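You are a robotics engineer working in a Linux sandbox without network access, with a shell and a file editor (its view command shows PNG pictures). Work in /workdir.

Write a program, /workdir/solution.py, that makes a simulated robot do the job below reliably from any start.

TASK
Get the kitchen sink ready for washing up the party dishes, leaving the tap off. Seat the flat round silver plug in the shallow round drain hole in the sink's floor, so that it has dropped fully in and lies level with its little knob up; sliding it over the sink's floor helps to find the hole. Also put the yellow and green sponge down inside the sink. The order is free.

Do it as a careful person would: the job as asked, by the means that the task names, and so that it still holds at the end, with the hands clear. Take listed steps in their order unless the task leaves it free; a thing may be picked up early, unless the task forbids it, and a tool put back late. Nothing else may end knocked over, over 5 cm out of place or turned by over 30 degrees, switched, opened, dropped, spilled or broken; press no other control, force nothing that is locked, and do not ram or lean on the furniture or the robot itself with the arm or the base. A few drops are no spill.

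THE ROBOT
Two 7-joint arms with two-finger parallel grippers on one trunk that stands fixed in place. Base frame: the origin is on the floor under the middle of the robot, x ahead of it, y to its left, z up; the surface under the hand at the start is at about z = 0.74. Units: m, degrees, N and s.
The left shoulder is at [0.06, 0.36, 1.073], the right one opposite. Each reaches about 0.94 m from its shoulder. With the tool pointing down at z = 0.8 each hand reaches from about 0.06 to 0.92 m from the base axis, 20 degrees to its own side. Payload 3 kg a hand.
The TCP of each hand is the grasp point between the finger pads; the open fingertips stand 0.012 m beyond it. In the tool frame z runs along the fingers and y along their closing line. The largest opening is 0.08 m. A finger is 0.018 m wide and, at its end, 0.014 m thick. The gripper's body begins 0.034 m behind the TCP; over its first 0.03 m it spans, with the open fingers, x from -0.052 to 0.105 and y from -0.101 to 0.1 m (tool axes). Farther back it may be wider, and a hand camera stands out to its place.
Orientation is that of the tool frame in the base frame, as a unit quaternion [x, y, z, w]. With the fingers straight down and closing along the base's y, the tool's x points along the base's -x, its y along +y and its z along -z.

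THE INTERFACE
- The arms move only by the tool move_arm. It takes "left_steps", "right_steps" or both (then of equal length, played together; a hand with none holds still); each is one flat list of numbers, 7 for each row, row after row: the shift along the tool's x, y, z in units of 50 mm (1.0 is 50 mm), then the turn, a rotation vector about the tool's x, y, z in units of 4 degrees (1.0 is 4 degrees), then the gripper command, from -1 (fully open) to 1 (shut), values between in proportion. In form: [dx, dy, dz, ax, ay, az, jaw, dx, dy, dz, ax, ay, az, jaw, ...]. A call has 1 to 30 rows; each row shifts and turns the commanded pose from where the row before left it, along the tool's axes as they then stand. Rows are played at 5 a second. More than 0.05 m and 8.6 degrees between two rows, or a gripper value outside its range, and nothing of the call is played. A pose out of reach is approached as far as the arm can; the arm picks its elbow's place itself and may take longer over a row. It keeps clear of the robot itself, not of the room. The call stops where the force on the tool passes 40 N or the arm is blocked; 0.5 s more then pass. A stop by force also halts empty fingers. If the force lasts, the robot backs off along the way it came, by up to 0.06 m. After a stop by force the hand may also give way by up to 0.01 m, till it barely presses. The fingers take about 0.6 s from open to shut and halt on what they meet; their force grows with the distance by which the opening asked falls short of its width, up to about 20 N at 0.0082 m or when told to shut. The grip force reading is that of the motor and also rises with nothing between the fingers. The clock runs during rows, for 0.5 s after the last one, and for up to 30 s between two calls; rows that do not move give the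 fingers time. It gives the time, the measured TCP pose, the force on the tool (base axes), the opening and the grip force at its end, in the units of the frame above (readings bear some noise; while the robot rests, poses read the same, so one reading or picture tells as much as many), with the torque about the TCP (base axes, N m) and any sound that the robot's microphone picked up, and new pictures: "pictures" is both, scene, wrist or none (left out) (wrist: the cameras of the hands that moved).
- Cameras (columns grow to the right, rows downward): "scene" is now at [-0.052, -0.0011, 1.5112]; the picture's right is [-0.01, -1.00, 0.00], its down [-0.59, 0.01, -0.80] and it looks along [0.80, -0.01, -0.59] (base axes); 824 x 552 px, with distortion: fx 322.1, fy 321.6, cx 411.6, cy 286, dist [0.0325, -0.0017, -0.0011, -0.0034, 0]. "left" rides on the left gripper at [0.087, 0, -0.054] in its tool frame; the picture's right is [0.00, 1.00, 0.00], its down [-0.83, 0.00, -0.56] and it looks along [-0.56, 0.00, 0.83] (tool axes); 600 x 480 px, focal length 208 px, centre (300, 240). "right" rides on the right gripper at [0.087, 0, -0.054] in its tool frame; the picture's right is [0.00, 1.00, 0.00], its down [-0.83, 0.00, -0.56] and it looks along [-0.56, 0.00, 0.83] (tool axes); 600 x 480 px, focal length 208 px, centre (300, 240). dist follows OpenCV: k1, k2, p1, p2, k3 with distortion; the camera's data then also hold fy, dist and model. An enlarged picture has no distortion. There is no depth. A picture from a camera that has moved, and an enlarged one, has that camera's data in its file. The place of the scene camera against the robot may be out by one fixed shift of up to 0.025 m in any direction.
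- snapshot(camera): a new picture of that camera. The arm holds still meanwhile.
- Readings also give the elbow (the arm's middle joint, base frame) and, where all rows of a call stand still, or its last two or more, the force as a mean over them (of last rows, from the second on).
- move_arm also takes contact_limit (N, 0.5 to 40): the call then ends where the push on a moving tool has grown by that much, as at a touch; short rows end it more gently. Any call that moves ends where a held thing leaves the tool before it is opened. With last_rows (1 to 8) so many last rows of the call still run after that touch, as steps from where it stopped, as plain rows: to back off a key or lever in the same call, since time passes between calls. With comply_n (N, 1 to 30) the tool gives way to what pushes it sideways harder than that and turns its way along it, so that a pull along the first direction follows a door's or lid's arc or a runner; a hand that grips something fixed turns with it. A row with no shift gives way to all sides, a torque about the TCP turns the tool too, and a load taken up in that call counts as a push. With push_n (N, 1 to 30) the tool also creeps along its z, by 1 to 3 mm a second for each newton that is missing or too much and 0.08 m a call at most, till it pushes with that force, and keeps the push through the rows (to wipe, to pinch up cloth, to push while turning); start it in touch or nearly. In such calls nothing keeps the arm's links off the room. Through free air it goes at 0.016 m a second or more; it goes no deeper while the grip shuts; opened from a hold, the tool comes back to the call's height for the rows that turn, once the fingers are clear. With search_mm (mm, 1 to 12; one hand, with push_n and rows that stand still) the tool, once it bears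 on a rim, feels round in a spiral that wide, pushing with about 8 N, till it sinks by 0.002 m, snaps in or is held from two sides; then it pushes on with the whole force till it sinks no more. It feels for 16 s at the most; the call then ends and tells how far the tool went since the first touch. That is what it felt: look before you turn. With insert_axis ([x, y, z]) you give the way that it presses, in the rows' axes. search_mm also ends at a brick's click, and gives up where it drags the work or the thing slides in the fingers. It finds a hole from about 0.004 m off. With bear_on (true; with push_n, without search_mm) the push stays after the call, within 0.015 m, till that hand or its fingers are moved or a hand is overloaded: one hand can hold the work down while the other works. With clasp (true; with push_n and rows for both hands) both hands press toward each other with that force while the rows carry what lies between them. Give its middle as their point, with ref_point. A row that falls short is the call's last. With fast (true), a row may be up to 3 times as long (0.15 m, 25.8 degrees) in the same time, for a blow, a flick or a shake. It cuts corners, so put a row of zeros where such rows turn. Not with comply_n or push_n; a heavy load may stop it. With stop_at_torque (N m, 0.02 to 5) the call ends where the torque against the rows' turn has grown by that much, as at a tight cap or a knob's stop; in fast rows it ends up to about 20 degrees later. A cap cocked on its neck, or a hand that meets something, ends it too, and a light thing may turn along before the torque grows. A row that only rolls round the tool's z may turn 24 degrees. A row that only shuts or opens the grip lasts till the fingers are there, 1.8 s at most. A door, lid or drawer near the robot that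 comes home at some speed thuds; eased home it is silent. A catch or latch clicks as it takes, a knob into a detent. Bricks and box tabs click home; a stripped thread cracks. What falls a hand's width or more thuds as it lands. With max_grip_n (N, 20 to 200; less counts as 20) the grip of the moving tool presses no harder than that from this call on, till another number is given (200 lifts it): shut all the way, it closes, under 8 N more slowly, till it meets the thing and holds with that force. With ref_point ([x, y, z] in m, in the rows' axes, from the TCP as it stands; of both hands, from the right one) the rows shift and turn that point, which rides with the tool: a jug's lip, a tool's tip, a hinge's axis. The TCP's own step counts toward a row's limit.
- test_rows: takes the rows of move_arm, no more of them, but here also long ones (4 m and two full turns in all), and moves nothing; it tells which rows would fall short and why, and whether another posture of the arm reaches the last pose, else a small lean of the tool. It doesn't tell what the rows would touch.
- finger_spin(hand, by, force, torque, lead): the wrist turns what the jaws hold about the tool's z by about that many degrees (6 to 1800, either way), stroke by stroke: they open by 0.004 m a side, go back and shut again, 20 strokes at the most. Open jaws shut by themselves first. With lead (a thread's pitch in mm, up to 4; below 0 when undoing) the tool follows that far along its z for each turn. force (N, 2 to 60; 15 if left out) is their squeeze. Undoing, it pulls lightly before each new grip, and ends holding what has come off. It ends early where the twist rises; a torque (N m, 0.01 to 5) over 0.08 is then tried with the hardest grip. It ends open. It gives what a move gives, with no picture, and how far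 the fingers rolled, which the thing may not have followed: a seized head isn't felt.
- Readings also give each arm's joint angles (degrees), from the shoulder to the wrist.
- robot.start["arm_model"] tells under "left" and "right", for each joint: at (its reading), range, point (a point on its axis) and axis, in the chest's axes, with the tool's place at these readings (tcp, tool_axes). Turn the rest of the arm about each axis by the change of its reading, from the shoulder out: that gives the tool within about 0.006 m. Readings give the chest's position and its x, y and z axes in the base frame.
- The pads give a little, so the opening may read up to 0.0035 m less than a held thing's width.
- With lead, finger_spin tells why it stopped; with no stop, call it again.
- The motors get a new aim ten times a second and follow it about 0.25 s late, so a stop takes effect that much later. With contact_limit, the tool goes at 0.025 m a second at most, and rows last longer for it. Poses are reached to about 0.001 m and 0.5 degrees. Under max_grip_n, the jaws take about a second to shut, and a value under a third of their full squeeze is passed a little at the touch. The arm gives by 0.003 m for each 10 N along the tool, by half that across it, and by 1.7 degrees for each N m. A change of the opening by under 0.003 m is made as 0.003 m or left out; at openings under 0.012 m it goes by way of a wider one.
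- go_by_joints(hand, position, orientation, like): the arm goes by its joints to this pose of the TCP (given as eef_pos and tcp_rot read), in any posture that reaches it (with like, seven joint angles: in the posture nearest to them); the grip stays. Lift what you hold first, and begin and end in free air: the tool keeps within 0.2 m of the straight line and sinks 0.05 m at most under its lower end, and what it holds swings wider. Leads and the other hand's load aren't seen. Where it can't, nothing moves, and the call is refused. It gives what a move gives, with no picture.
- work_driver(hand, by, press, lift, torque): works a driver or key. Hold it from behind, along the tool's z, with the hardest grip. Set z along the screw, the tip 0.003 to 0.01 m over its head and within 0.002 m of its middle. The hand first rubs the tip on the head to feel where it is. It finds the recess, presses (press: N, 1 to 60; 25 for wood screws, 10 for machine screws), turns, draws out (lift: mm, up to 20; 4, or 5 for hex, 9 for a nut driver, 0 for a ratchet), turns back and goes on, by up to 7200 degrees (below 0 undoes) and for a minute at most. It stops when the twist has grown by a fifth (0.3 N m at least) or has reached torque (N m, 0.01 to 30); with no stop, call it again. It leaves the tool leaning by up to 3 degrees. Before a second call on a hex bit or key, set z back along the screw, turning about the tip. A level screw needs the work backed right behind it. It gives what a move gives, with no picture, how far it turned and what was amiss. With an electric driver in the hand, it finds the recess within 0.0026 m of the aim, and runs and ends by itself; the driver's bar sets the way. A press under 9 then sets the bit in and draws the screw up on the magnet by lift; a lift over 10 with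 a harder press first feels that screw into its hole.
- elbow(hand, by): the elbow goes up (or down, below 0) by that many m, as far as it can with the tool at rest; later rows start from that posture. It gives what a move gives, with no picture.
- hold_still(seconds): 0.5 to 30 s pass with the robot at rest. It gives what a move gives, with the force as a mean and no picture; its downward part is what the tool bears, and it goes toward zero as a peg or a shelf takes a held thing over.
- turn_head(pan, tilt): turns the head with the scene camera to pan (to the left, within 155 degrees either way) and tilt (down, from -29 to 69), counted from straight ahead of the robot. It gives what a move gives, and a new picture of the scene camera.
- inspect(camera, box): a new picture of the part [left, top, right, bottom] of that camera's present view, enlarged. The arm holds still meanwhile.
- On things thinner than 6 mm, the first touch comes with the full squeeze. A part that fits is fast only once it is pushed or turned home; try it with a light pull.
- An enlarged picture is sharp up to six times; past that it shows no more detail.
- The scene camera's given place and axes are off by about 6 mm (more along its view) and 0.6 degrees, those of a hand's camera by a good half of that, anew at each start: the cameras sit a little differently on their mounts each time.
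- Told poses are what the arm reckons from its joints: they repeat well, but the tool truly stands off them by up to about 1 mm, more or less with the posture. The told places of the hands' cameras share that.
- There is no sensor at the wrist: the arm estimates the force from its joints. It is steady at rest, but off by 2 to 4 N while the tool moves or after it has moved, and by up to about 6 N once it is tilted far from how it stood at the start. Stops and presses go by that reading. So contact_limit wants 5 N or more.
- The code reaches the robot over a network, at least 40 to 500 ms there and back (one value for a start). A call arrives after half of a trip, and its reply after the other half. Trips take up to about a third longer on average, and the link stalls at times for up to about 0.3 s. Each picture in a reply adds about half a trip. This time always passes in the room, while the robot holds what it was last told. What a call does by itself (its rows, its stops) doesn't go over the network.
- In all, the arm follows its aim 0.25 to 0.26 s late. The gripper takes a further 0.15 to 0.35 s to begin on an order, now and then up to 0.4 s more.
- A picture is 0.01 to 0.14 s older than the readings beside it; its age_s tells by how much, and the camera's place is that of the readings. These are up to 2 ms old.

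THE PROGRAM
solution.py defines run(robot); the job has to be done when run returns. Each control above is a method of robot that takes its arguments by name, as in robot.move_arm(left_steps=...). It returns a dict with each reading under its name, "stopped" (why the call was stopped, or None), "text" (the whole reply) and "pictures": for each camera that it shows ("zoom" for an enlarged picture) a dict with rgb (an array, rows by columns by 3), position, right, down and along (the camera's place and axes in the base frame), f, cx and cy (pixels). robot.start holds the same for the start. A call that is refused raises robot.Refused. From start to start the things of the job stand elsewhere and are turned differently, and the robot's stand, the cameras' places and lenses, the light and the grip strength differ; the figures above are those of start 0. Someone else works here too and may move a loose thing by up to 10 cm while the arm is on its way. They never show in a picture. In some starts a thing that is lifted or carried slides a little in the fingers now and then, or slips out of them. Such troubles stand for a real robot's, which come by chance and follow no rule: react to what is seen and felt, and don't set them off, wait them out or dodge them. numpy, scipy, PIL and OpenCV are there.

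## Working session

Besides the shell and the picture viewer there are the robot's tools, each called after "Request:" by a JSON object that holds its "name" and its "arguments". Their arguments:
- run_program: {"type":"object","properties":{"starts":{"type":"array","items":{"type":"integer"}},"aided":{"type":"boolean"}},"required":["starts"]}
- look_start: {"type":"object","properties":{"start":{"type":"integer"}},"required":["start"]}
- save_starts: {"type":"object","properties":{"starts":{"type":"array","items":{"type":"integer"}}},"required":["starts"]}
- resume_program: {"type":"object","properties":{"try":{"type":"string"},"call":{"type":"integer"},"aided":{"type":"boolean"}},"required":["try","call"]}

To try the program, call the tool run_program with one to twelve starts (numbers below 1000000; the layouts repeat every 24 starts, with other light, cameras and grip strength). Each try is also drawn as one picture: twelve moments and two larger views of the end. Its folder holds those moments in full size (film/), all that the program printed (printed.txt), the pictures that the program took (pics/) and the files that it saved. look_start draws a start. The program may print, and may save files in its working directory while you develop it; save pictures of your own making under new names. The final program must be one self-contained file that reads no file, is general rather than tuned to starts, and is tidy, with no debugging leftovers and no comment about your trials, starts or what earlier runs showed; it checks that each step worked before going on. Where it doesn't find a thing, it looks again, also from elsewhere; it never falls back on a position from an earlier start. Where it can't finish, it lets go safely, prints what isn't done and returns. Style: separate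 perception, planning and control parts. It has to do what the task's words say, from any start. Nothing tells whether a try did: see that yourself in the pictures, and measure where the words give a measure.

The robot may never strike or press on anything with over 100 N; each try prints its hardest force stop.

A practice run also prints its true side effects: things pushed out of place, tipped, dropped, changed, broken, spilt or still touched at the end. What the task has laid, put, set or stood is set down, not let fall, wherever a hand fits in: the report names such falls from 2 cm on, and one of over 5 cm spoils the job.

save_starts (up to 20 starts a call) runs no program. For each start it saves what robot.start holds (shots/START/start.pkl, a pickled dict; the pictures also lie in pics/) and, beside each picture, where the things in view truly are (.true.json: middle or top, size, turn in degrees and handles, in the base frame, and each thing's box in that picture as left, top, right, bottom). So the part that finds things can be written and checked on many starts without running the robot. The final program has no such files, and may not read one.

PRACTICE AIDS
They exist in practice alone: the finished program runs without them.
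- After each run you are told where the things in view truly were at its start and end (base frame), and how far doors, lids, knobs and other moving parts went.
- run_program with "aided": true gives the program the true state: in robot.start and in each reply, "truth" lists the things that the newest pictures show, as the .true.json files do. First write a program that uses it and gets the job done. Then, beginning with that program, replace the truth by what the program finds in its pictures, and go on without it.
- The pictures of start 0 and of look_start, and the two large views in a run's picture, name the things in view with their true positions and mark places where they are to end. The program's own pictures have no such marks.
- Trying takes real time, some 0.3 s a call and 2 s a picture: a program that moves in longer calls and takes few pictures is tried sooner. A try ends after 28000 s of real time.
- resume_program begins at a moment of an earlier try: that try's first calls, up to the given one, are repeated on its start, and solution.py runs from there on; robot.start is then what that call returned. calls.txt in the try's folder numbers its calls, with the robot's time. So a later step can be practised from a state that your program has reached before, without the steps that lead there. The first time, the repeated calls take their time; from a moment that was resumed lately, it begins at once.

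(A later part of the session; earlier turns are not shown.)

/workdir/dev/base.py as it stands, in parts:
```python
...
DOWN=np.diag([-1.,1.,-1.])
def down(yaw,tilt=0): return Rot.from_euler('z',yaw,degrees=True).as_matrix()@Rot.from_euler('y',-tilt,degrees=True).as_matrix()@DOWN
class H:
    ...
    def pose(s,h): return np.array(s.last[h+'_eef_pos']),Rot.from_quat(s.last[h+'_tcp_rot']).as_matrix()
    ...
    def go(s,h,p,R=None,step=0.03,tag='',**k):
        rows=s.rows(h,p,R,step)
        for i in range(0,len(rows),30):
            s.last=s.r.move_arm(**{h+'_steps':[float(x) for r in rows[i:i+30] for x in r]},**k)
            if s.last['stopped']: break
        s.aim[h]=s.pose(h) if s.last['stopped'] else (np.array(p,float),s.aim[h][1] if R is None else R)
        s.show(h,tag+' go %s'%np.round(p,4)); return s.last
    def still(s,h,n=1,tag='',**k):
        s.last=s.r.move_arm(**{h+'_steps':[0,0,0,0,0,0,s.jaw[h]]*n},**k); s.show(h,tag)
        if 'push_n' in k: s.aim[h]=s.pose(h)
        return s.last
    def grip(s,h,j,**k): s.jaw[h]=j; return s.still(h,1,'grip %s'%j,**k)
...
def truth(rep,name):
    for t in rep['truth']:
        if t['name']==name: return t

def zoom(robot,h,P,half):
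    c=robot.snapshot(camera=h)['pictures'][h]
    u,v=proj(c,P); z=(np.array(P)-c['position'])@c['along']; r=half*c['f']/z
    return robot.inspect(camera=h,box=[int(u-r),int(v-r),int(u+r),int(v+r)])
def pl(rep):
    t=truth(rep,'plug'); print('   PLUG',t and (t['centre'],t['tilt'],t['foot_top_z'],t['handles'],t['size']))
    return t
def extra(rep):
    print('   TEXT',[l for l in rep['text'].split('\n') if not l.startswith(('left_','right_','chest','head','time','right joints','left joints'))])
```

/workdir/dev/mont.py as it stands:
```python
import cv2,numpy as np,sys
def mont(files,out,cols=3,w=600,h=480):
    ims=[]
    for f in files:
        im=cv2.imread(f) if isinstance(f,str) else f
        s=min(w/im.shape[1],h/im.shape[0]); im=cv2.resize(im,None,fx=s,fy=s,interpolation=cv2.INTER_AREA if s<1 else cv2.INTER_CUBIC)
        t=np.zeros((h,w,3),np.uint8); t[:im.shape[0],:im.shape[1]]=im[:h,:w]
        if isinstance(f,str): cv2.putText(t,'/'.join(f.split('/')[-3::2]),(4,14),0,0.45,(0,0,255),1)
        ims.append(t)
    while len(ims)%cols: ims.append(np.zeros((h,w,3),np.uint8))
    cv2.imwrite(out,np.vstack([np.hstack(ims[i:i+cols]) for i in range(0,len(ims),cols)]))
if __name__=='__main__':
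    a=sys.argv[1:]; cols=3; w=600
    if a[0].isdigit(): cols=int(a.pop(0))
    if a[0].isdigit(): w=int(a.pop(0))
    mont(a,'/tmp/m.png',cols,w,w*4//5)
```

Request:
{"name": "run_program", "arguments": {"starts": [13], "aided": true}}

```text
start 13: the program ran to its end; ended at 59 s after 40 calls; force stops 0; side effects: none; picture: runs/006_start13/film.png
truly, at the start (base frame, m): plug middle [0.695, 0.055, 0.923], turned -118.0 degrees; kitchen sink plug hole top [0.823, -0.34, 0.74], turned -90.0 degrees; sponge middle [0.54, 0.155, 0.926]; sink bowl inside top [0.793, -0.34, 0.74], turned -90.0 degrees; induction plate heat dial middle [0.577, 0.41, 0.947], turned to 210.0 degrees (shut 210.0, open 0.0); saucepan middle [0.701, 0.448, 1.024], turned -150.0 degrees; saucepan lid middle [0.773, 0.49, 1.09], turned -150.0 degrees
truly, at the end (base frame, m): plug middle [0.824, -0.34, 0.753], turned -117.0 degrees; kitchen sink plug hole top [0.823, -0.34, 0.74], turned -90.0 degrees; sponge middle [0.54, 0.155, 0.926]; sink bowl inside top [0.793, -0.34, 0.74], turned -90.0 degrees; tap lever middle [1.028, -0.4, 0.982], turned to 0.0 degrees (shut 0.0, open 40.0); induction plate heat dial middle [0.577, 0.41, 0.947], turned to 210.0 degrees (shut 210.0, open 0.0); tap spout middle [0.989, -0.407, 1.182], turned to 60.0 degrees (shut 0.0, open 60.0); saucepan lid middle [0.773, 0.49, 1.09], turned -150.0 degrees; saucepan middle [0.701, 0.448, 1.024], turned -150.0 degrees; measuring jug middle [0.965, -0.71, 0.982], turned 0.0 degrees
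truly, parts that move: induction plate heat dial turns from 210 (shut) to 0 (open) degrees: 210 at the start, 210 to 210 on the way, 210 at the end; top left drawer slides from 0 (shut) to 475 (open) mm: 0 at the start, 0 to 0 on the way, 0 at the end; second left drawer slides from 0 (shut) to 475 (open) mm: 0 at the start, 0 to 0 on the way, 0 at the end; tap lever turns from 0 (shut) to 40 (open) degrees: 0 at the start, 0 to 0 on the way, 0 at the end; tap spout turns from 0 (shut) to 60 (open) degrees: 60 at the start, 60 to 60 on the way, 60 at the end
F [-0.2, -1.1, -0.9] w 0.02 37.8 
offset 0.003 0
 go [ 0.826 -0.34   0.775] t 38.0 [0.8261, -0.3399, 0.7747] [0.0, 1.0, -0.001, 0.0] F [0.8, 0.3, -1.7] w 0.02 37.6 
 go [ 0.826 -0.34   0.745] t 40.1 [0.8258, -0.3397, 0.7602] [0.0, 1.0, -0.001, 0.0] F [-0.6, -0.9, 0.1] w 0.02 38.2 stopped in row 7 (right hand): the force on the tool changed by as muc
   PLUG ([0.826, -0.339, 0.754], 0, [0.74, 0.767], [[0.826, -0.339, 0.763]], [0.068, 0.068, 0.027])
 go [ 0.8258 -0.3397  0.775 ] t 41.1 [0.8252, -0.3396, 0.7735] [0.0, 1.0, 0.003, -0.001] F [1.1, -0.8, -0.9] w 0.02 38.4 
offset -0.003 0
 go [ 0.82  -0.34   0.775] t 41.9 [0.8197, -0.3399, 0.7742] [0.0, 1.0, 0.003, 0.0] F [0.9, 0.0, -1.9] w 0.02 38.0 
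 go [ 0.82  -0.34   0.745] t 44.2 [0.8206, -0.3397, 0.7602] [0.0, 1.0, 0.003, 0.0] F [-0.3, -0.2, -0.7] w 0.0197 38.3 stopped in row 8 (right hand): the force on the tool changed by as muc
   PLUG ([0.82, -0.339, 0.754], 0, [0.74, 0.767], [[0.82, -0.339, 0.763]], [0.068, 0.068, 0.027])
 go [ 0.8206 -0.3397  0.775 ] t 45.2 [0.8197, -0.3395, 0.774] [0.0, 1.0, -0.001, -0.001] F [-0.9, 0.3, 0.1] w 0.0197 38.2 
offset 0 -0.003
 go [ 0.823 -0.343  0.775] t 46.0 [0.8224, -0.3429, 0.7747] [0.0, 1.0, -0.001, -0.001] F [0.4, -1.0, -1.7] w 0.0197 37.9 
 go [ 0.823 -0.343  0.745] t 48.2 [0.8227, -0.3431, 0.7602] [0.0, 1.0, -0.001, -0.001] F [-0.6, -0.6, -0.1] w 0.0197 38.0 stopped in row 7 (right hand): the force on the tool changed by as muc
   PLUG ([0.823, -0.343, 0.754], 0, [0.74, 0.767], [[0.823, -0.343, 0.763]], [0.068, 0.068, 0.027])
 go [ 0.8227 -0.3431  0.775 ] t 49.1 [0.822, -0.3427, 0.7746] [0.0, 1.0, -0.001, -0.001] F [-0.1, 0.0, -2.6] w 0.0197 37.9 
 go [ 0.823 -0.34   0.775] t 49.9 [0.8226, -0.3393, 0.7747] [0.0, 1.0, -0.002, -0.001] F [0.7, -0.8, -2.7] w 0.0197 37.9 
 go [ 0.823 -0.34   0.745] t 52.1 [0.8231, -0.3396, 0.7601] [0.0, 1.0, -0.001, -0.001] F [0.7, -0.4, -0.6] w 0.0197 37.8 stopped in row 8 (right hand): the force on the tool changed by as muc
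push t 53.7 [0.8236, -0.3396, 0.7599] [0.0, 1.0, 0.0, 0.001] F [-3.6, -1.0, 8.1] w 0.0197 37.9 
   TEXT []
grip -1 t 56.0 [0.8236, -0.3395, 0.76] [-0.001, 1.0, 0.0, 0.001] F [0.7, 0.1, -0.7] w 0.08 0.1 
   PLUG ([0.824, -0.34, 0.753], 0, [0.74, 0.767], [[0.824, -0.34, 0.762]], [0.068, 0.068, 0.027])
 go [ 0.823 -0.34   0.82 ] t 58.4 [0.8219, -0.3407, 0.8157] [-0.001, 1.0, 0.0, 0.001] F [0.5, 0.0, -1.3] w 0.08 0.0 
   PLUG ([0.824, -0.34, 0.753], 0, [0.74, 0.767], [[0.824, -0.34, 0.762]], [0.068, 0.068, 0.027])
```

```bash
cd /workdir; cat runs/*_start13/printed.txt | cut -c1-170
```

```text
 go [0.4  0.45 1.25] t 3.0 [0.3998, 0.4498, 1.2504] [0.0, 1.0, -0.001, 0.001] F [2.1, 0.1, 1.5] w 0.08 0.0 
 go [0.695 0.055 0.98 ] t 6.6 [0.695, 0.0545, 0.981] [0.001, 1.0, 0.0, -0.001] F [-1.3, 0.7, 0.6] w 0.08 0.1 
 go [0.695 0.055 0.93 ] t 8.3 [0.6952, 0.0553, 0.9307] [0.0, 1.0, 0.001, 0.0] F [2.3, 1.0, -0.3] w 0.08 0.1 
   PLUG ([0.695, 0.055, 0.923], 0, [0.91, 0.937], [[0.695, 0.055, 0.932]], [0.068, 0.068, 0.027])
grip 1 t 9.9 [0.6952, 0.0552, 0.9302] [0.0, 1.0, 0.001, -0.001] F [2.3, 0.4, 0.4] w 0.02 38.2 
 go [0.695 0.055 0.96 ] t 11.2 [0.6953, 0.0548, 0.9597] [0.0, 1.0, 0.0, -0.001] F [-0.8, -0.2, -1.8] w 0.02 38.3 
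 go [ 0.793 -0.34   0.96 ] t 14.6 [0.7936, -0.3395, 0.9596] [0.0, 1.0, 0.001, -0.001] F [-0.6, -0.5, -0.7] w 0.02 37.8 
 go [ 0.823 -0.34   0.78 ] t 16.8 [0.824, -0.3396, 0.7803] [0.0, 1.0, 0.001, 0.0] F [-0.1, 0.7, -1.8] w 0.02 37.8 
   PLUG ([0.824, -0.339, 0.774], 0, [0.76, 0.787], [[0.824, -0.339, 0.783]], [0.068, 0.068, 0.027])
offset 0 0
 go [ 0.823 -0.34   0.775] t 17.7 [0.8239, -0.3396, 0.7755] [0.0, 1.0, 0.001, 0.0] F [1.1, -0.3, -1.6] w 0.02 37.7 
 go [ 0.823 -0.34   0.745] t 19.8 [0.8237, -0.3398, 0.7602] [0.0, 1.0, 0.001, 0.0] F [0.1, -1.1, 0.9] w 0.02 37.7 stopped in row 8 (right hand): the force on the tool cha
   PLUG ([0.824, -0.339, 0.754], 0, [0.74, 0.767], [[0.824, -0.339, 0.763]], [0.068, 0.068, 0.027])
 go [ 0.8237 -0.3398  0.775 ] t 20.7 [0.8233, -0.3397, 0.7738] [0.0, 1.0, 0.001, -0.001] F [-0.8, -0.5, -3.0] w 0.02 38.0 
offset 0 0.075
 go [ 0.823 -0.265  0.775] t 22.0 [0.8225, -0.2653, 0.7743] [0.001, 1.0, 0.0, -0.001] F [0.4, -1.3, -0.5] w 0.02 37.8 
 go [ 0.823 -0.265  0.745] t 24.1 [0.823, -0.2647, 0.7601] [0.0, 1.0, 0.001, 0.0] F [0.5, -0.3, -0.9] w 0.02 37.5 stopped in row 7 (right hand): the force on the tool cha
   PLUG ([0.823, -0.265, 0.754], 0, [0.74, 0.767], [[0.823, -0.265, 0.763]], [0.068, 0.068, 0.027])
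 go [ 0.823  -0.2647  0.775 ] t 25.0 [0.8224, -0.2648, 0.7748] [0.0, 1.0, 0.001, -0.001] F [-0.8, 0.0, -0.6] w 0.02 37.8 
offset 0 0.002
 go [ 0.823 -0.338  0.775] t 26.2 [0.8229, -0.3382, 0.7752] [0.0, 1.0, -0.001, 0.0] F [1.2, 0.8, -0.3] w 0.02 38.4 
 go [ 0.823 -0.338  0.745] t 28.5 [0.8233, -0.3383, 0.7602] [0.0, 1.0, -0.001, 0.0] F [1.4, 0.1, -1.9] w 0.02 37.5 stopped in row 9 (right hand): the force on the tool ch
   PLUG ([0.823, -0.338, 0.754], 0, [0.74, 0.767], [[0.823, -0.338, 0.763]], [0.068, 0.068, 0.027])
 go [ 0.8233 -0.3383  0.775 ] t 29.4 [0.8229, -0.3383, 0.7739] [0.0, 1.0, -0.001, -0.001] F [1.1, -0.4, -1.6] w 0.02 37.7 
offset 0 0.004
 go [ 0.823 -0.336  0.775] t 30.3 [0.823, -0.3357, 0.7747] [0.0, 1.0, -0.001, 0.0] F [0.7, -0.1, -0.2] w 0.02 38.1 
 go [ 0.823 -0.336  0.745] t 32.5 [0.8231, -0.3359, 0.7599] [0.0, 1.0, -0.001, 0.0] F [0.5, -0.2, 0.1] w 0.02 38.3 stopped in row 7 (right hand): the force on the tool ch
   PLUG ([0.823, -0.336, 0.754], 0, [0.74, 0.767], [[0.823, -0.336, 0.763]], [0.068, 0.068, 0.027])
 go [ 0.8231 -0.3359  0.775 ] t 33.3 [0.8227, -0.3357, 0.7756] [0.0, 1.0, -0.001, 0.0] F [0.4, -0.9, -1.1] w 0.02 38.2 
offset 0 0.007
 go [ 0.823 -0.333  0.775] t 34.2 [0.8221, -0.3333, 0.7755] [0.0, 1.0, -0.001, 0.0] F [0.7, -0.9, -1.9] w 0.02 38.0 
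 go [ 0.823 -0.333  0.745] t 36.3 [0.8227, -0.3334, 0.7601] [0.0, 1.0, -0.001, 0.0] F [1.4, -1.4, -0.9] w 0.02 37.8 stopped in row 8 (right hand): the force on the tool c
   PLUG ([0.823, -0.333, 0.754], 0, [0.74, 0.767], [[0.823, -0.333, 0.763]], [0.068, 0.068, 0.027])
 go [ 0.8227 -0.3334  0.775 ] t 37.2 [0.8223, -0.3333, 0.7746] [0.0, 1.0, -0.001, -0.001] F [-0.2, -1.1, -0.9] w 0.02 37.8 
offset 0.003 0
 go [ 0.826 -0.34   0.775] t 38.0 [0.8261, -0.3399, 0.7747] [0.0, 1.0, -0.001, 0.0] F [0.8, 0.3, -1.7] w 0.02 37.6 
 go [ 0.826 -0.34   0.745] t 40.1 [0.8258, -0.3397, 0.7602] [0.0, 1.0, -0.001, 0.0] F [-0.6, -0.9, 0.1] w 0.02 38.2 stopped in row 7 (right hand): the force on the tool c
   PLUG ([0.826, -0.339, 0.754], 0, [0.74, 0.767], [[0.826, -0.339, 0.763]], [0.068, 0.068, 0.027])
 go [ 0.8258 -0.3397  0.775 ] t 41.1 [0.8252, -0.3396, 0.7735] [0.0, 1.0, 0.003, -0.001] F [1.1, -0.8, -0.9] w 0.02 38.4 
offset -0.003 0
 go [ 0.82  -0.34   0.775] t 41.9 [0.8197, -0.3399, 0.7742] [0.0, 1.0, 0.003, 0.0] F [0.9, 0.0, -1.9] w 0.02 38.0 
 go [ 0.82  -0.34   0.745] t 44.2 [0.8206, -0.3397, 0.7602] [0.0, 1.0, 0.003, 0.0] F [-0.3, -0.2, -0.7] w 0.0197 38.3 stopped in row 8 (right hand): the force on the tool
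   PLUG ([0.82, -0.339, 0.754], 0, [0.74, 0.767], [[0.82, -0.339, 0.763]], [0.068, 0.068, 0.027])
 go [ 0.8206 -0.3397  0.775 ] t 45.2 [0.8197, -0.3395, 0.774] [0.0, 1.0, -0.001, -0.001] F [-0.9, 0.3, 0.1] w 0.0197 38.2 
offset 0 -0.003
 go [ 0.823 -0.343  0.775] t 46.0 [0.8224, -0.3429, 0.7747] [0.0, 1.0, -0.001, -0.001] F [0.4, -1.0, -1.7] w 0.0197 37.9 
 go [ 0.823 -0.343  0.745] t 48.2 [0.8227, -0.3431, 0.7602] [0.0, 1.0, -0.001, -0.001] F [-0.6, -0.6, -0.1] w 0.0197 38.0 stopped in row 7 (right hand): the force on the 
   PLUG ([0.823, -0.343, 0.754], 0, [0.74, 0.767], [[0.823, -0.343, 0.763]], [0.068, 0.068, 0.027])
 go [ 0.8227 -0.3431  0.775 ] t 49.1 [0.822, -0.3427, 0.7746] [0.0, 1.0, -0.001, -0.001] F [-0.1, 0.0, -2.6] w 0.0197 37.9 
 go [ 0.823 -0.34   0.775] t 49.9 [0.8226, -0.3393, 0.7747] [0.0, 1.0, -0.002, -0.001] F [0.7, -0.8, -2.7] w 0.0197 37.9 
 go [ 0.823 -0.34   0.745] t 52.1 [0.8231, -0.3396, 0.7601] [0.0, 1.0, -0.001, -0.001] F [0.7, -0.4, -0.6] w 0.0197 37.8 stopped in row 8 (right hand): the force on the t
push t 53.7 [0.8236, -0.3396, 0.7599] [0.0, 1.0, 0.0, 0.001] F [-3.6, -1.0, 8.1] w 0.0197 37.9 
   TEXT []
grip -1 t 56.0 [0.8236, -0.3395, 0.76] [-0.001, 1.0, 0.0, 0.001] F [0.7, 0.1, -0.7] w 0.08 0.1 
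   PLUG ([0.824, -0.34, 0.753], 0, [0.74, 0.767], [[0.824, -0.34, 0.762]], [0.068, 0.068, 0.027])
 go [ 0.823 -0.34   0.82 ] t 58.4 [0.8219, -0.3407, 0.8157] [-0.001, 1.0, 0.0, 0.001] F [0.5, 0.0, -1.3] w 0.08 0.0 
   PLUG ([0.824, -0.34, 0.753], 0, [0.74, 0.767], [[0.824, -0.34, 0.762]], [0.068, 0.068, 0.027])
```

```bash
cd /workdir; P=runs/006_start13/pics; ls $P | grep png | tr '\n' ' '; python3 dev/mont.py 2 900 $P/*_zoom.png
```

```text
000_left.png 000_right.png 000_scene.png 004_right.png 009_right.png 011_right.png 015_right.png 019_right.png 023_right.png 026_right.png 030_right.png 034_right.png 037_right.png 045_right.png 046_zoom.png 048_right.png 049_zoom.png 
```

View /tmp/m.png

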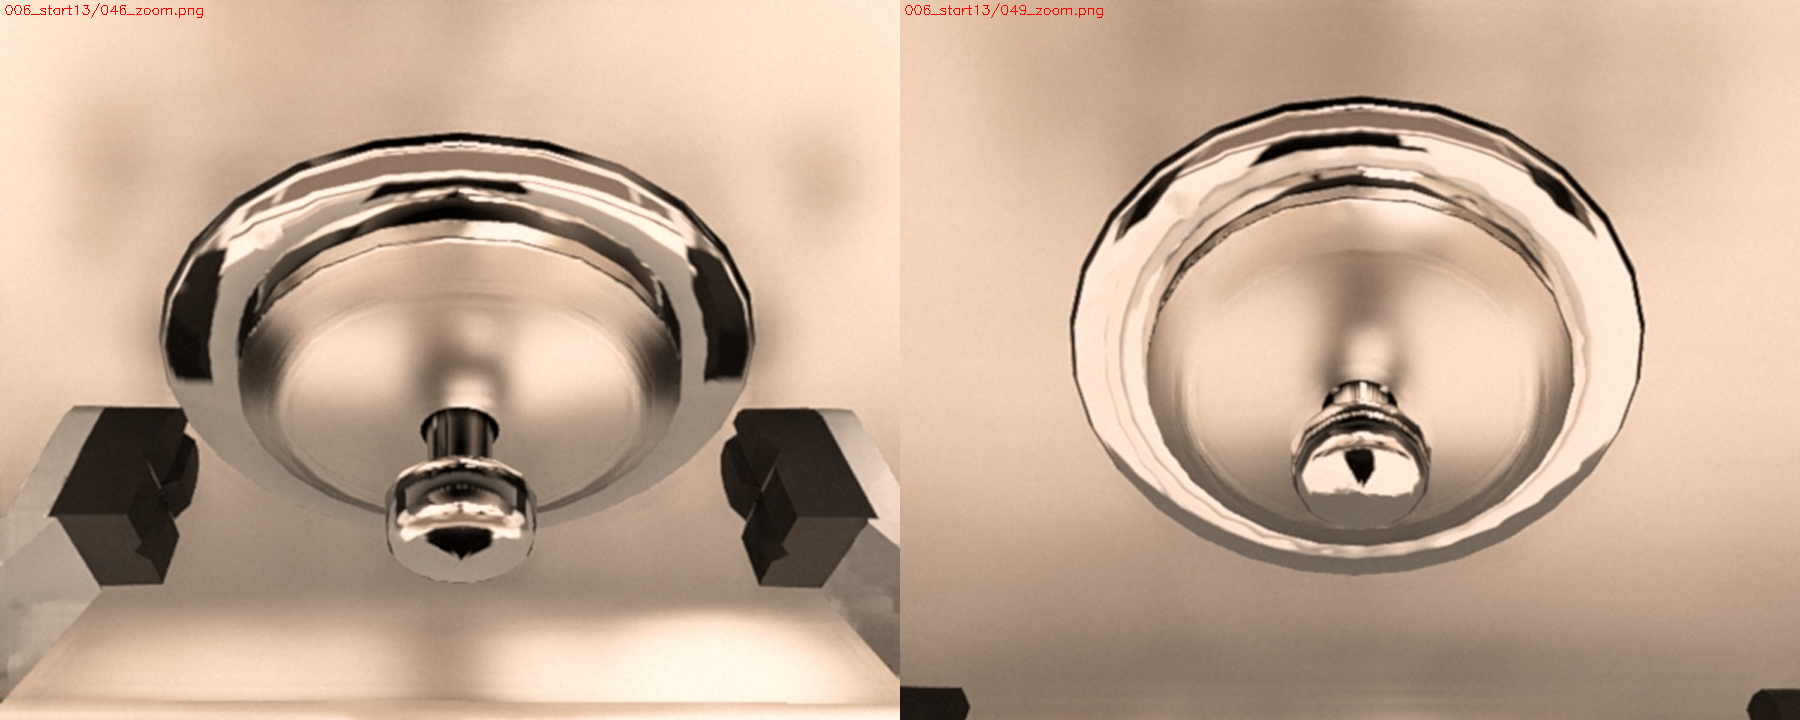

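```bash
cd /workdir; head -12 runs/006_start13/calls.txt; cat dev/base.py > solution.py; cat >> solution.py <<'E'
def run(robot):
    h=H(robot); drain=np.array([0.823,-0.34,0.74]); h.show=lambda *a:None
    def probe(dx,dy,z0,z1):
        h.go('right',[drain[0]+dx,drain[1]+dy,z0],down(0))
        h.go('right',[drain[0]+dx,drain[1]+dy,z1],down(0),step=0.003,contact_limit=6)
        p=h.pose('right')[0]
        print('offset',dx,dy,np.round(p-drain,4),h.last['right_force'],h.last['right_gripper_width'])
        h.go('right',[p[0],p[1],z0],down(0))
    for dy in (0,0.009,0.012,0.015,0.02,0.03,0.045,0.06,0.07,0.08,0.09,0.1,-0.009,-0.012,-0.02):
        probe(0,dy,0.775,0.745)
    for dx in (0.006,0.009,0.012,0.02,-0.006,-0.009,-0.012,-0.02):
        probe(dx,0,0.775,0.745)
    h.go('right',[drain[0],drain[1]+0.095,0.775],down(0))
    h.go('right',[drain[0],drain[1]+0.095,0.745],down(0),step=0.003,contact_limit=6)
    h.grip('right',-1); pl(zoom(robot,'right',drain+[0,0.05,0],0.08))
    h.go('right',[drain[0],drain[1]+0.095,0.80],down(0))
    h.go('right',[drain[0],drain[1],0.80],down(0)); h.grip('right',1)
    for dx in (0,-0.01,-0.02,-0.025,-0.03,-0.035,-0.04,-0.05,-0.06):
        probe(dx,0,0.77,0.735)
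    h.go('right',[drain[0],drain[1],0.80],down(0))
E
```

```text
1 3.0 s move_arm
2 6.6 s move_arm
3 8.3 s move_arm
4 9.9 s move_arm
5 11.2 s move_arm
6 14.6 s move_arm
7 16.8 s move_arm
8 17.7 s move_arm
9 19.8 s move_arm
10 20.7 s move_arm
11 22.0 s move_arm
12 24.1 s move_arm
```

Request:
{"name": "resume_program", "arguments": {"try": "006_start13", "call": 7, "aided": true}}

```text
start 13: the program ran to its end; ended at 155 s after 105 calls; force stops 1, the hardest at 40 N; side effects: none; picture: runs/007_start13/film.png
truly, at the start (base frame, m): plug middle [0.695, 0.055, 0.923], turned -118.0 degrees; kitchen sink plug hole top [0.823, -0.34, 0.74], turned -90.0 degrees; sponge middle [0.54, 0.155, 0.926]; sink bowl inside top [0.793, -0.34, 0.74], turned -90.0 degrees; induction plate heat dial middle [0.577, 0.41, 0.947], turned to 210.0 degrees (shut 210.0, open 0.0); saucepan middle [0.701, 0.448, 1.024], turned -150.0 degrees; saucepan lid middle [0.773, 0.49, 1.09], turned -150.0 degrees
truly, at the end (base frame, m): plug middle [0.823, -0.245, 0.753], turned -113.0 degrees; kitchen sink plug hole top [0.823, -0.34, 0.74], turned -90.0 degrees; sponge middle [0.54, 0.155, 0.926]; sink bowl inside top [0.793, -0.34, 0.74], turned -90.0 degrees; tap lever middle [1.028, -0.4, 0.982], turned to 0.0 degrees (shut 0.0, open 40.0); induction plate heat dial middle [0.577, 0.41, 0.947], turned to 210.0 degrees (shut 210.0, open 0.0); saucepan lid middle [0.773, 0.49, 1.09], turned -150.0 degrees; tap spout middle [0.989, -0.407, 1.182], turned to 60.0 degrees (shut 0.0, open 60.0); saucepan middle [0.701, 0.448, 1.024], turned -150.0 degrees; measuring jug middle [0.965, -0.71, 0.982], turned 0.0 degrees
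truly, parts that move: induction plate heat dial turns from 210 (shut) to 0 (open) degrees: 210 at the start, 210 to 210 on the way, 210 at the end; top left drawer slides from 0 (shut) to 475 (open) mm: 0 at the start, 0 to 0 on the way, 0 at the end; second left drawer slides from 0 (shut) to 475 (open) mm: 0 at the start, 0 to 0 on the way, 0 at the end; tap lever turns from 0 (shut) to 40 (open) degrees: 0 at the start, 0 to 0 on the way, 0 at the end; tap spout turns from 0 (shut) to 60 (open) degrees: 60 at the start, 60 to 60 on the way, 60 at the end; left sink cupboard door turns from 0 (shut) to 94 (open) degrees: 0 at the start, 0 to 0 on the way, 0 at the end; right sink cupboard door turns from 0 (shut) to 94 (open) degrees: 0 at the start, 0 to 0 on the way, 0 at the end
offset 0 0 [-0.0004 -0.0005  0.0203] [-0.2, -1.1, 0.2] 0.02
offset 0 0.009 [0.0004 0.0094 0.0202] [0.5, -1.2, 1.4] 0.02
offset 0 0.012 [-0.0003  0.0119  0.0204] [0.8, 0.0, -0.5] 0.02
offset 0 0.015 [-0.0003  0.0147  0.0201] [0.2, -0.4, -0.4] 0.02
offset 0 0.02 [0.0002 0.02   0.02  ] [-0.2, 0.8, 0.2] 0.02
offset 0 0.03 [0.0001 0.0298 0.0201] [0.2, 0.2, -0.2] 0.02
offset 0 0.045 [0.0008 0.0454 0.02  ] [0.3, 0.0, -1.4] 0.02
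offset 0 0.06 [-0.001   0.0605  0.0201] [-0.9, 0.2, 0.4] 0.0197
offset 0 0.07 [0.0004 0.0696 0.0203] [0.4, -1.2, -0.3] 0.0197
offset 0 0.08 [0.0003 0.0798 0.02  ] [0.1, 0.3, -0.3] 0.0197
offset 0 0.09 [-0.0002  0.0897  0.02  ] [0.0, -0.7, -0.5] 0.0197
offset 0 0.1 [-0.0005  0.1001  0.02  ] [-1.0, 0.5, -0.9] 0.0197
offset 0 -0.009 [ 0.0008 -0.009   0.0203] [0.6, -1.0, -0.9] 0.0197
offset 0 -0.012 [ 0.0001 -0.012   0.0202] [0.6, 0.0, -1.3] 0.0197
offset 0 -0.02 [-0.0001 -0.02    0.02  ] [-1.7, -1.0, -1.0] 0.0197
offset 0.006 0 [ 0.0057 -0.0001  0.0204] [0.7, -2.0, 0.5] 0.0197
offset 0.009 0 [ 0.0091 -0.0001  0.02  ] [-0.1, -0.9, 0.1] 0.0197
offset 0.012 0 [0.0125 0.0004 0.0201] [0.6, -0.3, 1.0] 0.0197
offset 0.02 0 [ 0.0198 -0.0001  0.02  ] [0.2, -1.3, -0.1] 0.0197
offset -0.006 0 [-0.0065 -0.0002  0.0199] [1.2, -0.5, 1.2] 0.0197
offset -0.009 0 [-0.0086  0.0002  0.0202] [0.2, -0.7, 0.1] 0.0197
offset -0.012 0 [-0.012  -0.0001  0.0201] [-0.2, 0.4, -0.2] 0.0197
offset -0.02 0 [-0.0202 -0.0001  0.0201] [-0.1, -0.4, 0.1] 0.0197
   PLUG ([0.823, -0.245, 0.753], 0, [0.74, 0.767], [[0.823, -0.245, 0.762]], [0.068, 0.068, 0.027])
offset 0 0 [0.0001 0.0001 0.0116] [0.7, -0.3, 0.6] 0.0
offset -0.01 0 [-0.0094 -0.0001  0.0115] [0.0, -0.7, 0.6] 0.0
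offset -0.02 0 [-0.0202  0.0001  0.0116] [-0.3, 0.1, 0.8] 0.0
offset -0.025 0 [-0.0252 -0.0002  0.0118] [-0.1, -0.3, 1.1] 0.0
offset -0.03 0 [-0.0298  0.0003  0.0117] [0.0, -1.5, -0.3] 0.0
offset -0.035 0 [-0.0348 -0.0004  0.0115] [-0.2, -0.5, 0.8] 0.0
offset -0.04 0 [-0.0401  0.0005  0.0117] [0.9, -0.1, 0.4] 0.0
offset -0.05 0 [-0.0495 -0.0003  0.0115] [0.0, 0.5, 2.0] 0.0099
offset -0.06 0 [-0.06   -0.0003  0.0117] [0.4, -1.6, 0.7] 0.0
```

```bash
cd /workdir; grep -v 'move_arm$' runs/007_start13/calls.txt | head; tail -32 runs/007_start13/calls.txt | tr '\n' ';'; cat dev/base.py > solution.py; cat >> solution.py <<'E'
def run(robot):
    h=H(robot); drain=np.array([0.823,-0.34,0.74])
    h.go('right',[drain[0],drain[1],0.775],down(0))
    h.go('right',[drain[0],drain[1],0.745],down(0),step=0.003,contact_limit=6)
    h.still('right',5,'search',push_n=15,search_mm=6,pictures='wrist'); extra(h.last); pl(h.last)
    h.go('right',[drain[0],drain[1],0.775],down(0))
    h.go('right',[drain[0],drain[1],0.745],down(0),step=0.003,contact_limit=6)
    h.still('right',10,'push',push_n=30,pictures='wrist'); extra(h.last); pl(h.last)
    h.go('right',[drain[0],drain[1],0.78],down(0))
    h.go('right',[drain[0]-0.02,drain[1],0.98],down(0))
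    h.go('right',[0.62,-0.1,1.0],down(0))
    h.go('right',[0.62,-0.1,1.15],down(0))
    h.go('right',[0.62,-0.0,1.2],down(90,80))
    h.go('left',[0.62,0.22,1.2],down(-90,70)); 
    P=h.pose('right')[0]
    pl(zoom(robot,'scene',P,0.07))
    pl(zoom(robot,'left',P,0.07))
E
```

```text
80 112.1 s snapshot
81 112.3 s inspect
81 112.3 s inspect;82 113.4 s move_arm;83 114.9 s move_arm;84 116.5 s move_arm;85 117.5 s move_arm;86 119.9 s move_arm;87 120.8 s move_arm;88 121.6 s move_arm;89 124.0 s move_arm;90 124.8 s move_arm;91 125.7 s move_arm;92 128.0 s move_arm;93 128.8 s move_arm;94 129.7 s move_arm;95 132.1 s move_arm;96 133.1 s move_arm;97 133.9 s move_arm;98 136.2 s move_arm;99 137.1 s move_arm;100 138.0 s move_arm;101 140.4 s move_arm;102 141.4 s move_arm;103 142.2 s move_arm;104 144.5 s move_arm;105 145.5 s move_arm;106 146.3 s move_arm;107 148.6 s move_arm;108 149.6 s move_arm;109 150.4 s move_arm;110 152.8 s move_arm;111 153.6 s move_arm;112 154.8 s move_arm;
```

Request:
{"name": "resume_program", "arguments": {"try": "006_start13", "call": 7, "aided": true}}

```text
start 13: the program ran to its end; ended at 59 s after 16 calls; force stops 0; side effects: kitchen sink drain1 plug is still touched; picture: runs/008_start13/film.png
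truly, at the start (base frame, m): plug middle [0.695, 0.055, 0.923], turned -118.0 degrees; kitchen sink plug hole top [0.823, -0.34, 0.74], turned -90.0 degrees; sponge middle [0.54, 0.155, 0.926]; sink bowl inside top [0.793, -0.34, 0.74], turned -90.0 degrees; induction plate heat dial middle [0.577, 0.41, 0.947], turned to 210.0 degrees (shut 210.0, open 0.0); saucepan middle [0.701, 0.448, 1.024], turned -150.0 degrees; saucepan lid middle [0.773, 0.49, 1.09], turned -150.0 degrees
truly, at the end (base frame, m): plug middle [0.624, 0.005, 1.184], turned -5.0 degrees; kitchen sink plug hole top [0.823, -0.34, 0.74], turned -90.0 degrees; sponge middle [0.54, 0.155, 0.926]; induction plate heat dial middle [0.577, 0.41, 0.947], turned to 210.0 degrees (shut 210.0, open 0.0); saucepan lid middle [0.773, 0.49, 1.09], turned -150.0 degrees; saucepan middle [0.701, 0.448, 1.024], turned -150.0 degrees; induction plate middle [0.753, 0.49, 0.942], turned -90.0 degrees; dish cloth middle [0.958, 0.16, 0.913], its own corners [[0.882, 0.237, 0.911], [0.881, 0.23, 0.913], [0.885, 0.231, 0.914], [0.889, 0.234, 0.916]], 27% lying open
truly, parts that move: induction plate heat dial turns from 210 (shut) to 0 (open) degrees: 210 at the start, 210 to 210 on the way, 210 at the end; tap lever turns from 0 (shut) to 40 (open) degrees: 0 at the start, 0 to 0 on the way, 0 at the end; tap spout turns from 0 (shut) to 60 (open) degrees: 60 at the start, 60 to 60 on the way, 60 at the end
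 go [ 0.823 -0.34   0.775] t 17.7 [0.8226, -0.3406, 0.7744] [0.0, 1.0, 0.001, 0.0] F [1.1, -0.2, -1.6] w 0.02 38.0 
 go [ 0.823 -0.34   0.745] t 19.8 [0.8226, -0.3405, 0.7603] [0.0, 1.0, 0.001, 0.0] F [-0.2, -1.1, 0.2] w 0.02 38.3 stopped in row 7 (right hand): the force on the tool changed by as muc
search t 37.0 [0.829, -0.3383, 0.7597] [0.0, 1.0, 0.002, 0.001] F [-4.0, 4.2, 8.3] w 0.0197 37.8 
   TEXT ['the right tool went since the first touch: [0.0059, 0.0021, -0.0001]']
   PLUG ([0.829, -0.338, 0.753], 0, [0.74, 0.767], [[0.829, -0.338, 0.762]], [0.068, 0.068, 0.027])
 go [ 0.823 -0.34   0.775] t 37.9 [0.8217, -0.3434, 0.7695] [0.0, 1.0, -0.003, -0.001] F [1.0, -0.2, -2.3] w 0.0197 38.1 
 go [ 0.823 -0.34   0.745] t 39.7 [0.8222, -0.3431, 0.7602] [0.0, 1.0, -0.003, 0.0] F [0.2, -1.0, -0.7] w 0.0197 37.4 stopped in row 6 (right hand): the force on the tool changed by as muc
push t 42.4 [0.8252, -0.3429, 0.7593] [0.001, 1.0, -0.003, 0.008] F [-11.6, -1.1, 28.1] w 0.0197 38.1 
   TEXT []
   PLUG ([0.825, -0.343, 0.753], 0, [0.74, 0.767], [[0.825, -0.343, 0.762]], [0.068, 0.068, 0.027])
 go [ 0.823 -0.34   0.78 ] t 43.2 [0.8199, -0.3396, 0.7618] [0.001, 1.0, -0.002, -0.007] F [0.7, -1.4, -0.6] w 0.0197 38.3 
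 go [ 0.803 -0.34   0.98 ] t 45.3 [0.8033, -0.3406, 0.9617] [0.001, 1.0, -0.002, -0.008] F [0.1, 0.3, -1.7] w 0.0197 38.1 
 go [ 0.62 -0.1   1.  ] t 48.1 [0.6205, -0.1016, 0.9856] [-0.003, 1.0, -0.002, -0.01] F [0.5, -0.7, -1.4] w 0.0197 37.5 
 go [ 0.62 -0.1   1.15] t 49.8 [0.6233, -0.1013, 1.1353] [-0.003, 1.0, -0.002, -0.01] F [1.3, -0.9, -2.5] w 0.0197 38.2 
 go [ 0.62 -0.    1.2 ] t 54.0 [0.6242, -0.0017, 1.1852] [-0.538, 0.545, 0.459, 0.45] F [2.1, -0.2, -1.0] w 0.0197 38.6 
 go [0.62 0.22 1.2 ] t 57.9 [0.6199, 0.219, 1.2006] [0.58, 0.578, -0.407, 0.406] F [-3.5, 0.4, 1.1] w 0.08 0.1 
   PLUG ([0.624, 0.006, 1.184], 79, [1.138, 1.231], [[0.624, -0.003, 1.186]], [0.068, 0.068, 0.027])
   PLUG ([0.624, 0.005, 1.184], 79, [1.137, 1.231], [[0.624, -0.004, 1.186]], [0.068, 0.068, 0.027])
```

```bash
cd /workdir; P=runs/008_start13/pics; ls $P | grep png | tr '\n' ' '; python3 dev/mont.py 2 700 $P/*_zoom.png
```

```text
011_right.png 015_right.png 019_right.png 029_scene.png 030_zoom.png 031_left.png 032_zoom.png 
```

View /tmp/m.png

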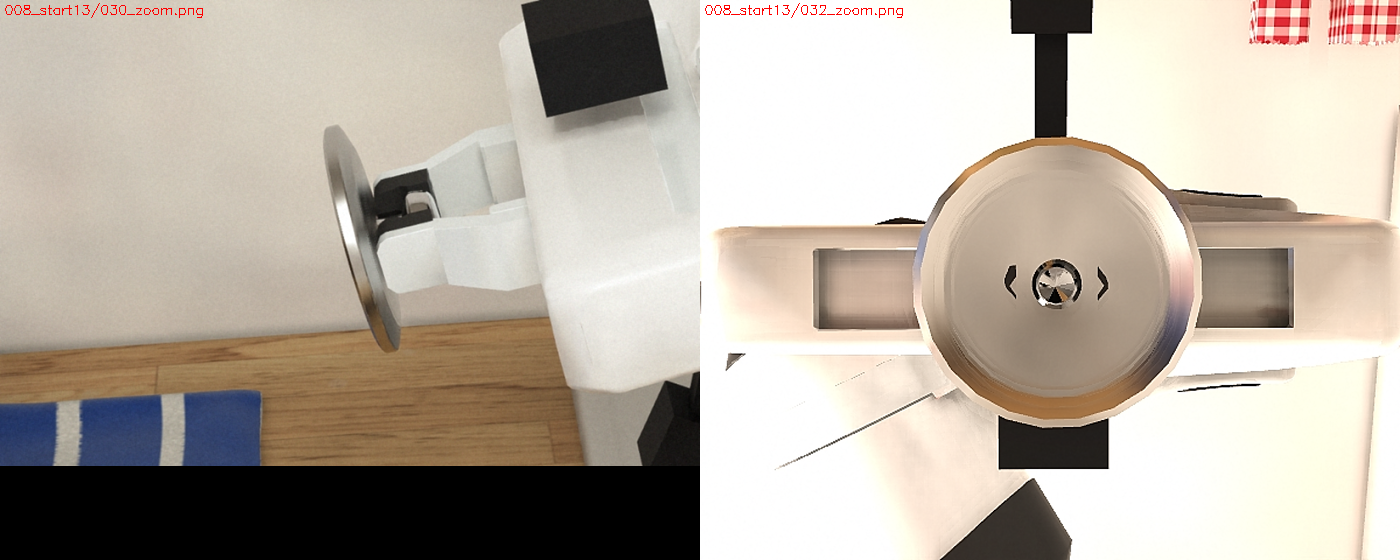

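```bash
cd /workdir; cat >> dev/base.py <<'E'
def tool(az,tilt,spin):
    return Rot.from_euler('zyz',[spin,-tilt,az],degrees=True).as_matrix()@DOWN
E
cat dev/base.py > solution.py; cat >> solution.py <<'E'
def run(robot):
    h=H(robot)
    plug=np.array(truth(robot.start,'plug')['centre'])
    h.go('left',[0.38,0.42,1.28],down(0))
    az=np.degrees(np.arctan2(plug[1]+0.36,plug[0]-0.06)); u=np.array([np.cos(np.radians(az)),np.sin(np.radians(az)),0])
    S=np.array([0.06,-0.36,0])
    h.go('right',S+0.62*u+[0,0,1.1],tool(az,0,90))
    h.go('right',S+0.70*u+[0,0,1.05],tool(az,0,180))
    print(h.last['right_joint angles'])
    for tilt,r in [(0,0.79),(0,0.80),(0,0.81),(20,0.86),(20,0.87),(30,0.89),(40,0.90),(40,0.91),(45,0.915),(45,0.925),(50,0.92),(50,0.925),(55,0.925),(55,0.93)]:
        rows=h.rows('right',S+r*u+[0,0,0.932],tool(az,tilt,180),step=0.05)
        rep=robot.test_rows(right_steps=[float(x) for q in rows for x in q]); print(tilt,r,rep['text'][:400], list(rep.keys()) if tilt==0 else '')
    h.go('right',S+0.88*u+[0,0,1.0],tool(az,50,180),pictures='both'); print(h.last['right_joint angles'])
    h.go('right',S+0.905*u+[0,0,0.955],tool(az,50,180),contact_limit=8,step=0.005,pictures='both'); print(h.last['right_joint angles'])
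    P=np.array(pl(h.last)['centre']); P[2]=0.933
    h.go('right',P,tool(az,50,180),contact_limit=8,step=0.005,pictures='both'); print(h.last['right_joint angles'],h.last['right_elbow'])
    pl(zoom(robot,'scene',P-0.1*u,0.2))
    h.grip('right',1); pl(zoom(robot,'right',P,0.06))
    h.go('right',P-0.03*u+[0,0,0.015],tool(az,50,180),step=0.005,pictures='wrist'); pl(h.last)
    h.go('right',[0.72,0.0,0.948],tool(az,50,180),step=0.02,pictures='wrist'); pl(h.last)
    h.go('right',[0.72,0.0,0.92],tool(az,50,180),step=0.003,contact_limit=6,pictures='both'); pl(h.last)
    h.grip('right',-1)
    h.go('right',[0.69,0.0,1.0],tool(az,50,180),step=0.01,pictures='wrist'); P=np.array(pl(h.last)['centre'])
    h.go('right',[P[0],P[1],1.0],tool(az,0,180))
    h.grip('right',0)
    h.go('right',[P[0],P[1],0.94],tool(az,0,180))
    h.go('right',[P[0],P[1],0.92],tool(az,0,180),step=0.003,contact_limit=6,pictures='wrist'); pl(h.last)
    h.go('right',[P[0],P[1],0.96],tool(az,0,180)); h.grip('right',1)
    Q=P-0.026*u
    h.go('right',[Q[0],Q[1],0.945],tool(az,0,180))
    h.go('right',[Q[0],Q[1],0.92],tool(az,0,180),step=0.003,contact_limit=6,pictures='wrist'); pl(h.last)
    p=h.pose('right')[0]
    h.go('right',p-0.06*u,tool(az,0,180),step=0.005,push_n=6,pictures='wrist'); pl(h.last)
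    h.aim['right']=h.pose('right')
    h.go('right',p-0.06*u+[0,0,0.1],tool(az,0,180),pictures='wrist'); pl(h.last)
E
```

```text
(no output)
```

Request:
{"name": "run_program", "arguments": {"starts": [18], "aided": true}}

```text
start 18: the program ran to its end; ended at 48 s after 40 calls; force stops 0; side effects: none; picture: runs/009_start18/film.png
truly, at the start (base frame, m): plug middle [0.931, -0.047, 0.923], turned 98.0 degrees; kitchen sink plug hole top [0.823, -0.39, 0.74], turned -90.0 degrees; sponge middle [0.778, 0.208, 0.926]; sink bowl inside top [0.793, -0.39, 0.74], turned -90.0 degrees; induction plate heat dial middle [0.577, 0.36, 0.947], turned to 210.0 degrees (shut 210.0, open 0.0); saucepan lid middle [0.773, 0.44, 1.09], turned -150.0 degrees; saucepan middle [0.701, 0.398, 1.024], turned -150.0 degrees; induction plate middle [0.753, 0.44, 0.942], turned -90.0 degrees
truly, at the end (base frame, m): plug middle [0.676, -0.015, 0.923], turned 91.0 degrees; kitchen sink plug hole top [0.823, -0.39, 0.74], turned -90.0 degrees; sponge middle [0.778, 0.208, 0.926]; sink bowl inside top [0.793, -0.39, 0.74], turned -90.0 degrees; dish cloth middle [0.958, 0.11, 0.913], its own corners [[0.882, 0.187, 0.911], [0.881, 0.18, 0.913], [0.885, 0.181, 0.914], [0.889, 0.184, 0.916]], 27% lying open; induction plate heat dial middle [0.577, 0.36, 0.947], turned to 210.0 degrees (shut 210.0, open 0.0); top left drawer middle [0.725, 0.303, 0.778], slid to 0.0 (shut 0.0, open 0.475); saucepan lid middle [0.773, 0.44, 1.09], turned -150.0 degrees
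truly, parts that move: induction plate heat dial turns from 210 (shut) to 0 (open) degrees: 210 at the start, 210 to 210 on the way, 210 at the end; tap spout turns from 0 (shut) to 60 (open) degrees: 60 at the start, 60 to 60 on the way, 60 at the end; tap lever turns from 0 (shut) to 40 (open) degrees: 0 at the start, 0 to 0 on the way, 0 at the end; top left drawer slides from 0 (shut) to 475 (open) mm: 0 at the start, 0 to 0 on the way, 0 at the end; second left drawer slides from 0 (shut) to 475 (open) mm: 0 at the start, 0 to 0 on the way, 0 at the end
207, 0.0005, 0.9483] [0.893, 0.153, 0.416, -0.073] F [-0.2, 0.5, -4.8] w 0.019 25.0 
   PLUG ([0.726, 0.002, 0.924], 0, [0.91, 0.938], [[0.726, 0.002, 0.933]], [0.068, 0.068, 0.027])
 go [0.72 0.   0.92] t 27.3 [0.7202, 0.0008, 0.9476] [0.893, 0.153, 0.417, -0.073] F [1.0, -1.1, -1.6] w 0.019 25.1 stopped in row 3 (right hand): the force on the tool changed by as muc
   PLUG ([0.726, 0.003, 0.924], 0, [0.91, 0.937], [[0.726, 0.003, 0.933]], [0.068, 0.068, 0.027])
grip -1 t 29.1 [0.7202, 0.0008, 0.9476] [0.893, 0.154, 0.417, -0.074] F [1.3, -1.0, -1.8] w 0.0799 0.0 
 go [0.69 0.   1.  ] t 31.1 [0.6902, 0.0001, 0.9991] [0.894, 0.157, 0.414, -0.072] F [-1.4, 1.8, -1.5] w 0.0799 0.0 
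   PLUG ([0.726, 0.003, 0.923], 0, [0.91, 0.937], [[0.726, 0.003, 0.932]], [0.068, 0.068, 0.027])
 go [0.726 0.003 1.   ] t 33.5 [0.7256, 0.0035, 0.9996] [0.985, 0.173, -0.002, -0.001] F [-1.0, -0.8, -2.8] w 0.0799 0.0 
grip 0 t 34.6 [0.7261, 0.0035, 0.9999] [0.985, 0.173, -0.002, -0.001] F [-0.7, 1.9, -1.1] w 0.0401 0.1 
 go [0.726 0.003 0.94 ] t 35.8 [0.7258, 0.003, 0.9405] [0.985, 0.173, -0.002, -0.001] F [-0.1, -0.1, -2.3] w 0.0401 0.1 
 go [0.726 0.003 0.92 ] t 37.6 [0.726, 0.0027, 0.9295] [0.985, 0.173, -0.002, -0.001] F [-2.5, -0.1, -1.6] w 0.0401 0.2 stopped in row 6 (right hand): the force on the tool changed by as muc
   PLUG ([0.726, 0.003, 0.923], 0, [0.91, 0.937], [[0.726, 0.003, 0.932]], [0.068, 0.068, 0.027])
 go [0.726 0.003 0.96 ] t 38.6 [0.7256, 0.0036, 0.9608] [0.985, 0.173, 0.003, -0.001] F [0.5, 1.3, -3.5] w 0.0401 0.0 
grip 1 t 40.0 [0.7257, 0.0037, 0.9595] [0.985, 0.173, 0.002, 0.0] F [0.0, -0.3, -2.6] w 0.0 19.3 
 go [ 0.7015 -0.0058  0.945 ] t 41.1 [0.701, -0.0056, 0.9454] [0.985, 0.173, 0.003, -0.001] F [-1.0, 1.3, -1.8] w 0.0 19.9 
 go [ 0.7015 -0.0058  0.92  ] t 43.3 [0.7015, -0.0054, 0.9297] [0.985, 0.173, 0.002, 0.0] F [0.2, -0.1, -0.3] w 0.0 20.2 stopped in row 8 (right hand): the force on the tool changed by as muc
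   PLUG ([0.723, 0.002, 0.923], 0, [0.91, 0.937], [[0.723, 0.002, 0.932]], [0.068, 0.068, 0.027])
 go [ 0.645  -0.0257  0.9297] t 46.5 [0.6472, -0.025, 0.9297] [0.985, 0.172, 0.003, -0.001] F [5.6, 4.1, 2.6] w 0.0 19.2 
   PLUG ([0.677, -0.015, 0.924], 0, [0.91, 0.937], [[0.677, -0.015, 0.933]], [0.068, 0.068, 0.027])
 go [ 0.645  -0.0257  1.0297] t 48.0 [0.6441, -0.0258, 1.025] [0.985, 0.172, -0.003, 0.005] F [-0.7, 1.2, -3.2] w 0.0 19.7 
   PLUG ([0.676, -0.015, 0.923], 0, [0.91, 0.937], [[0.676, -0.015, 0.932]], [0.068, 0.068, 0.027])
```

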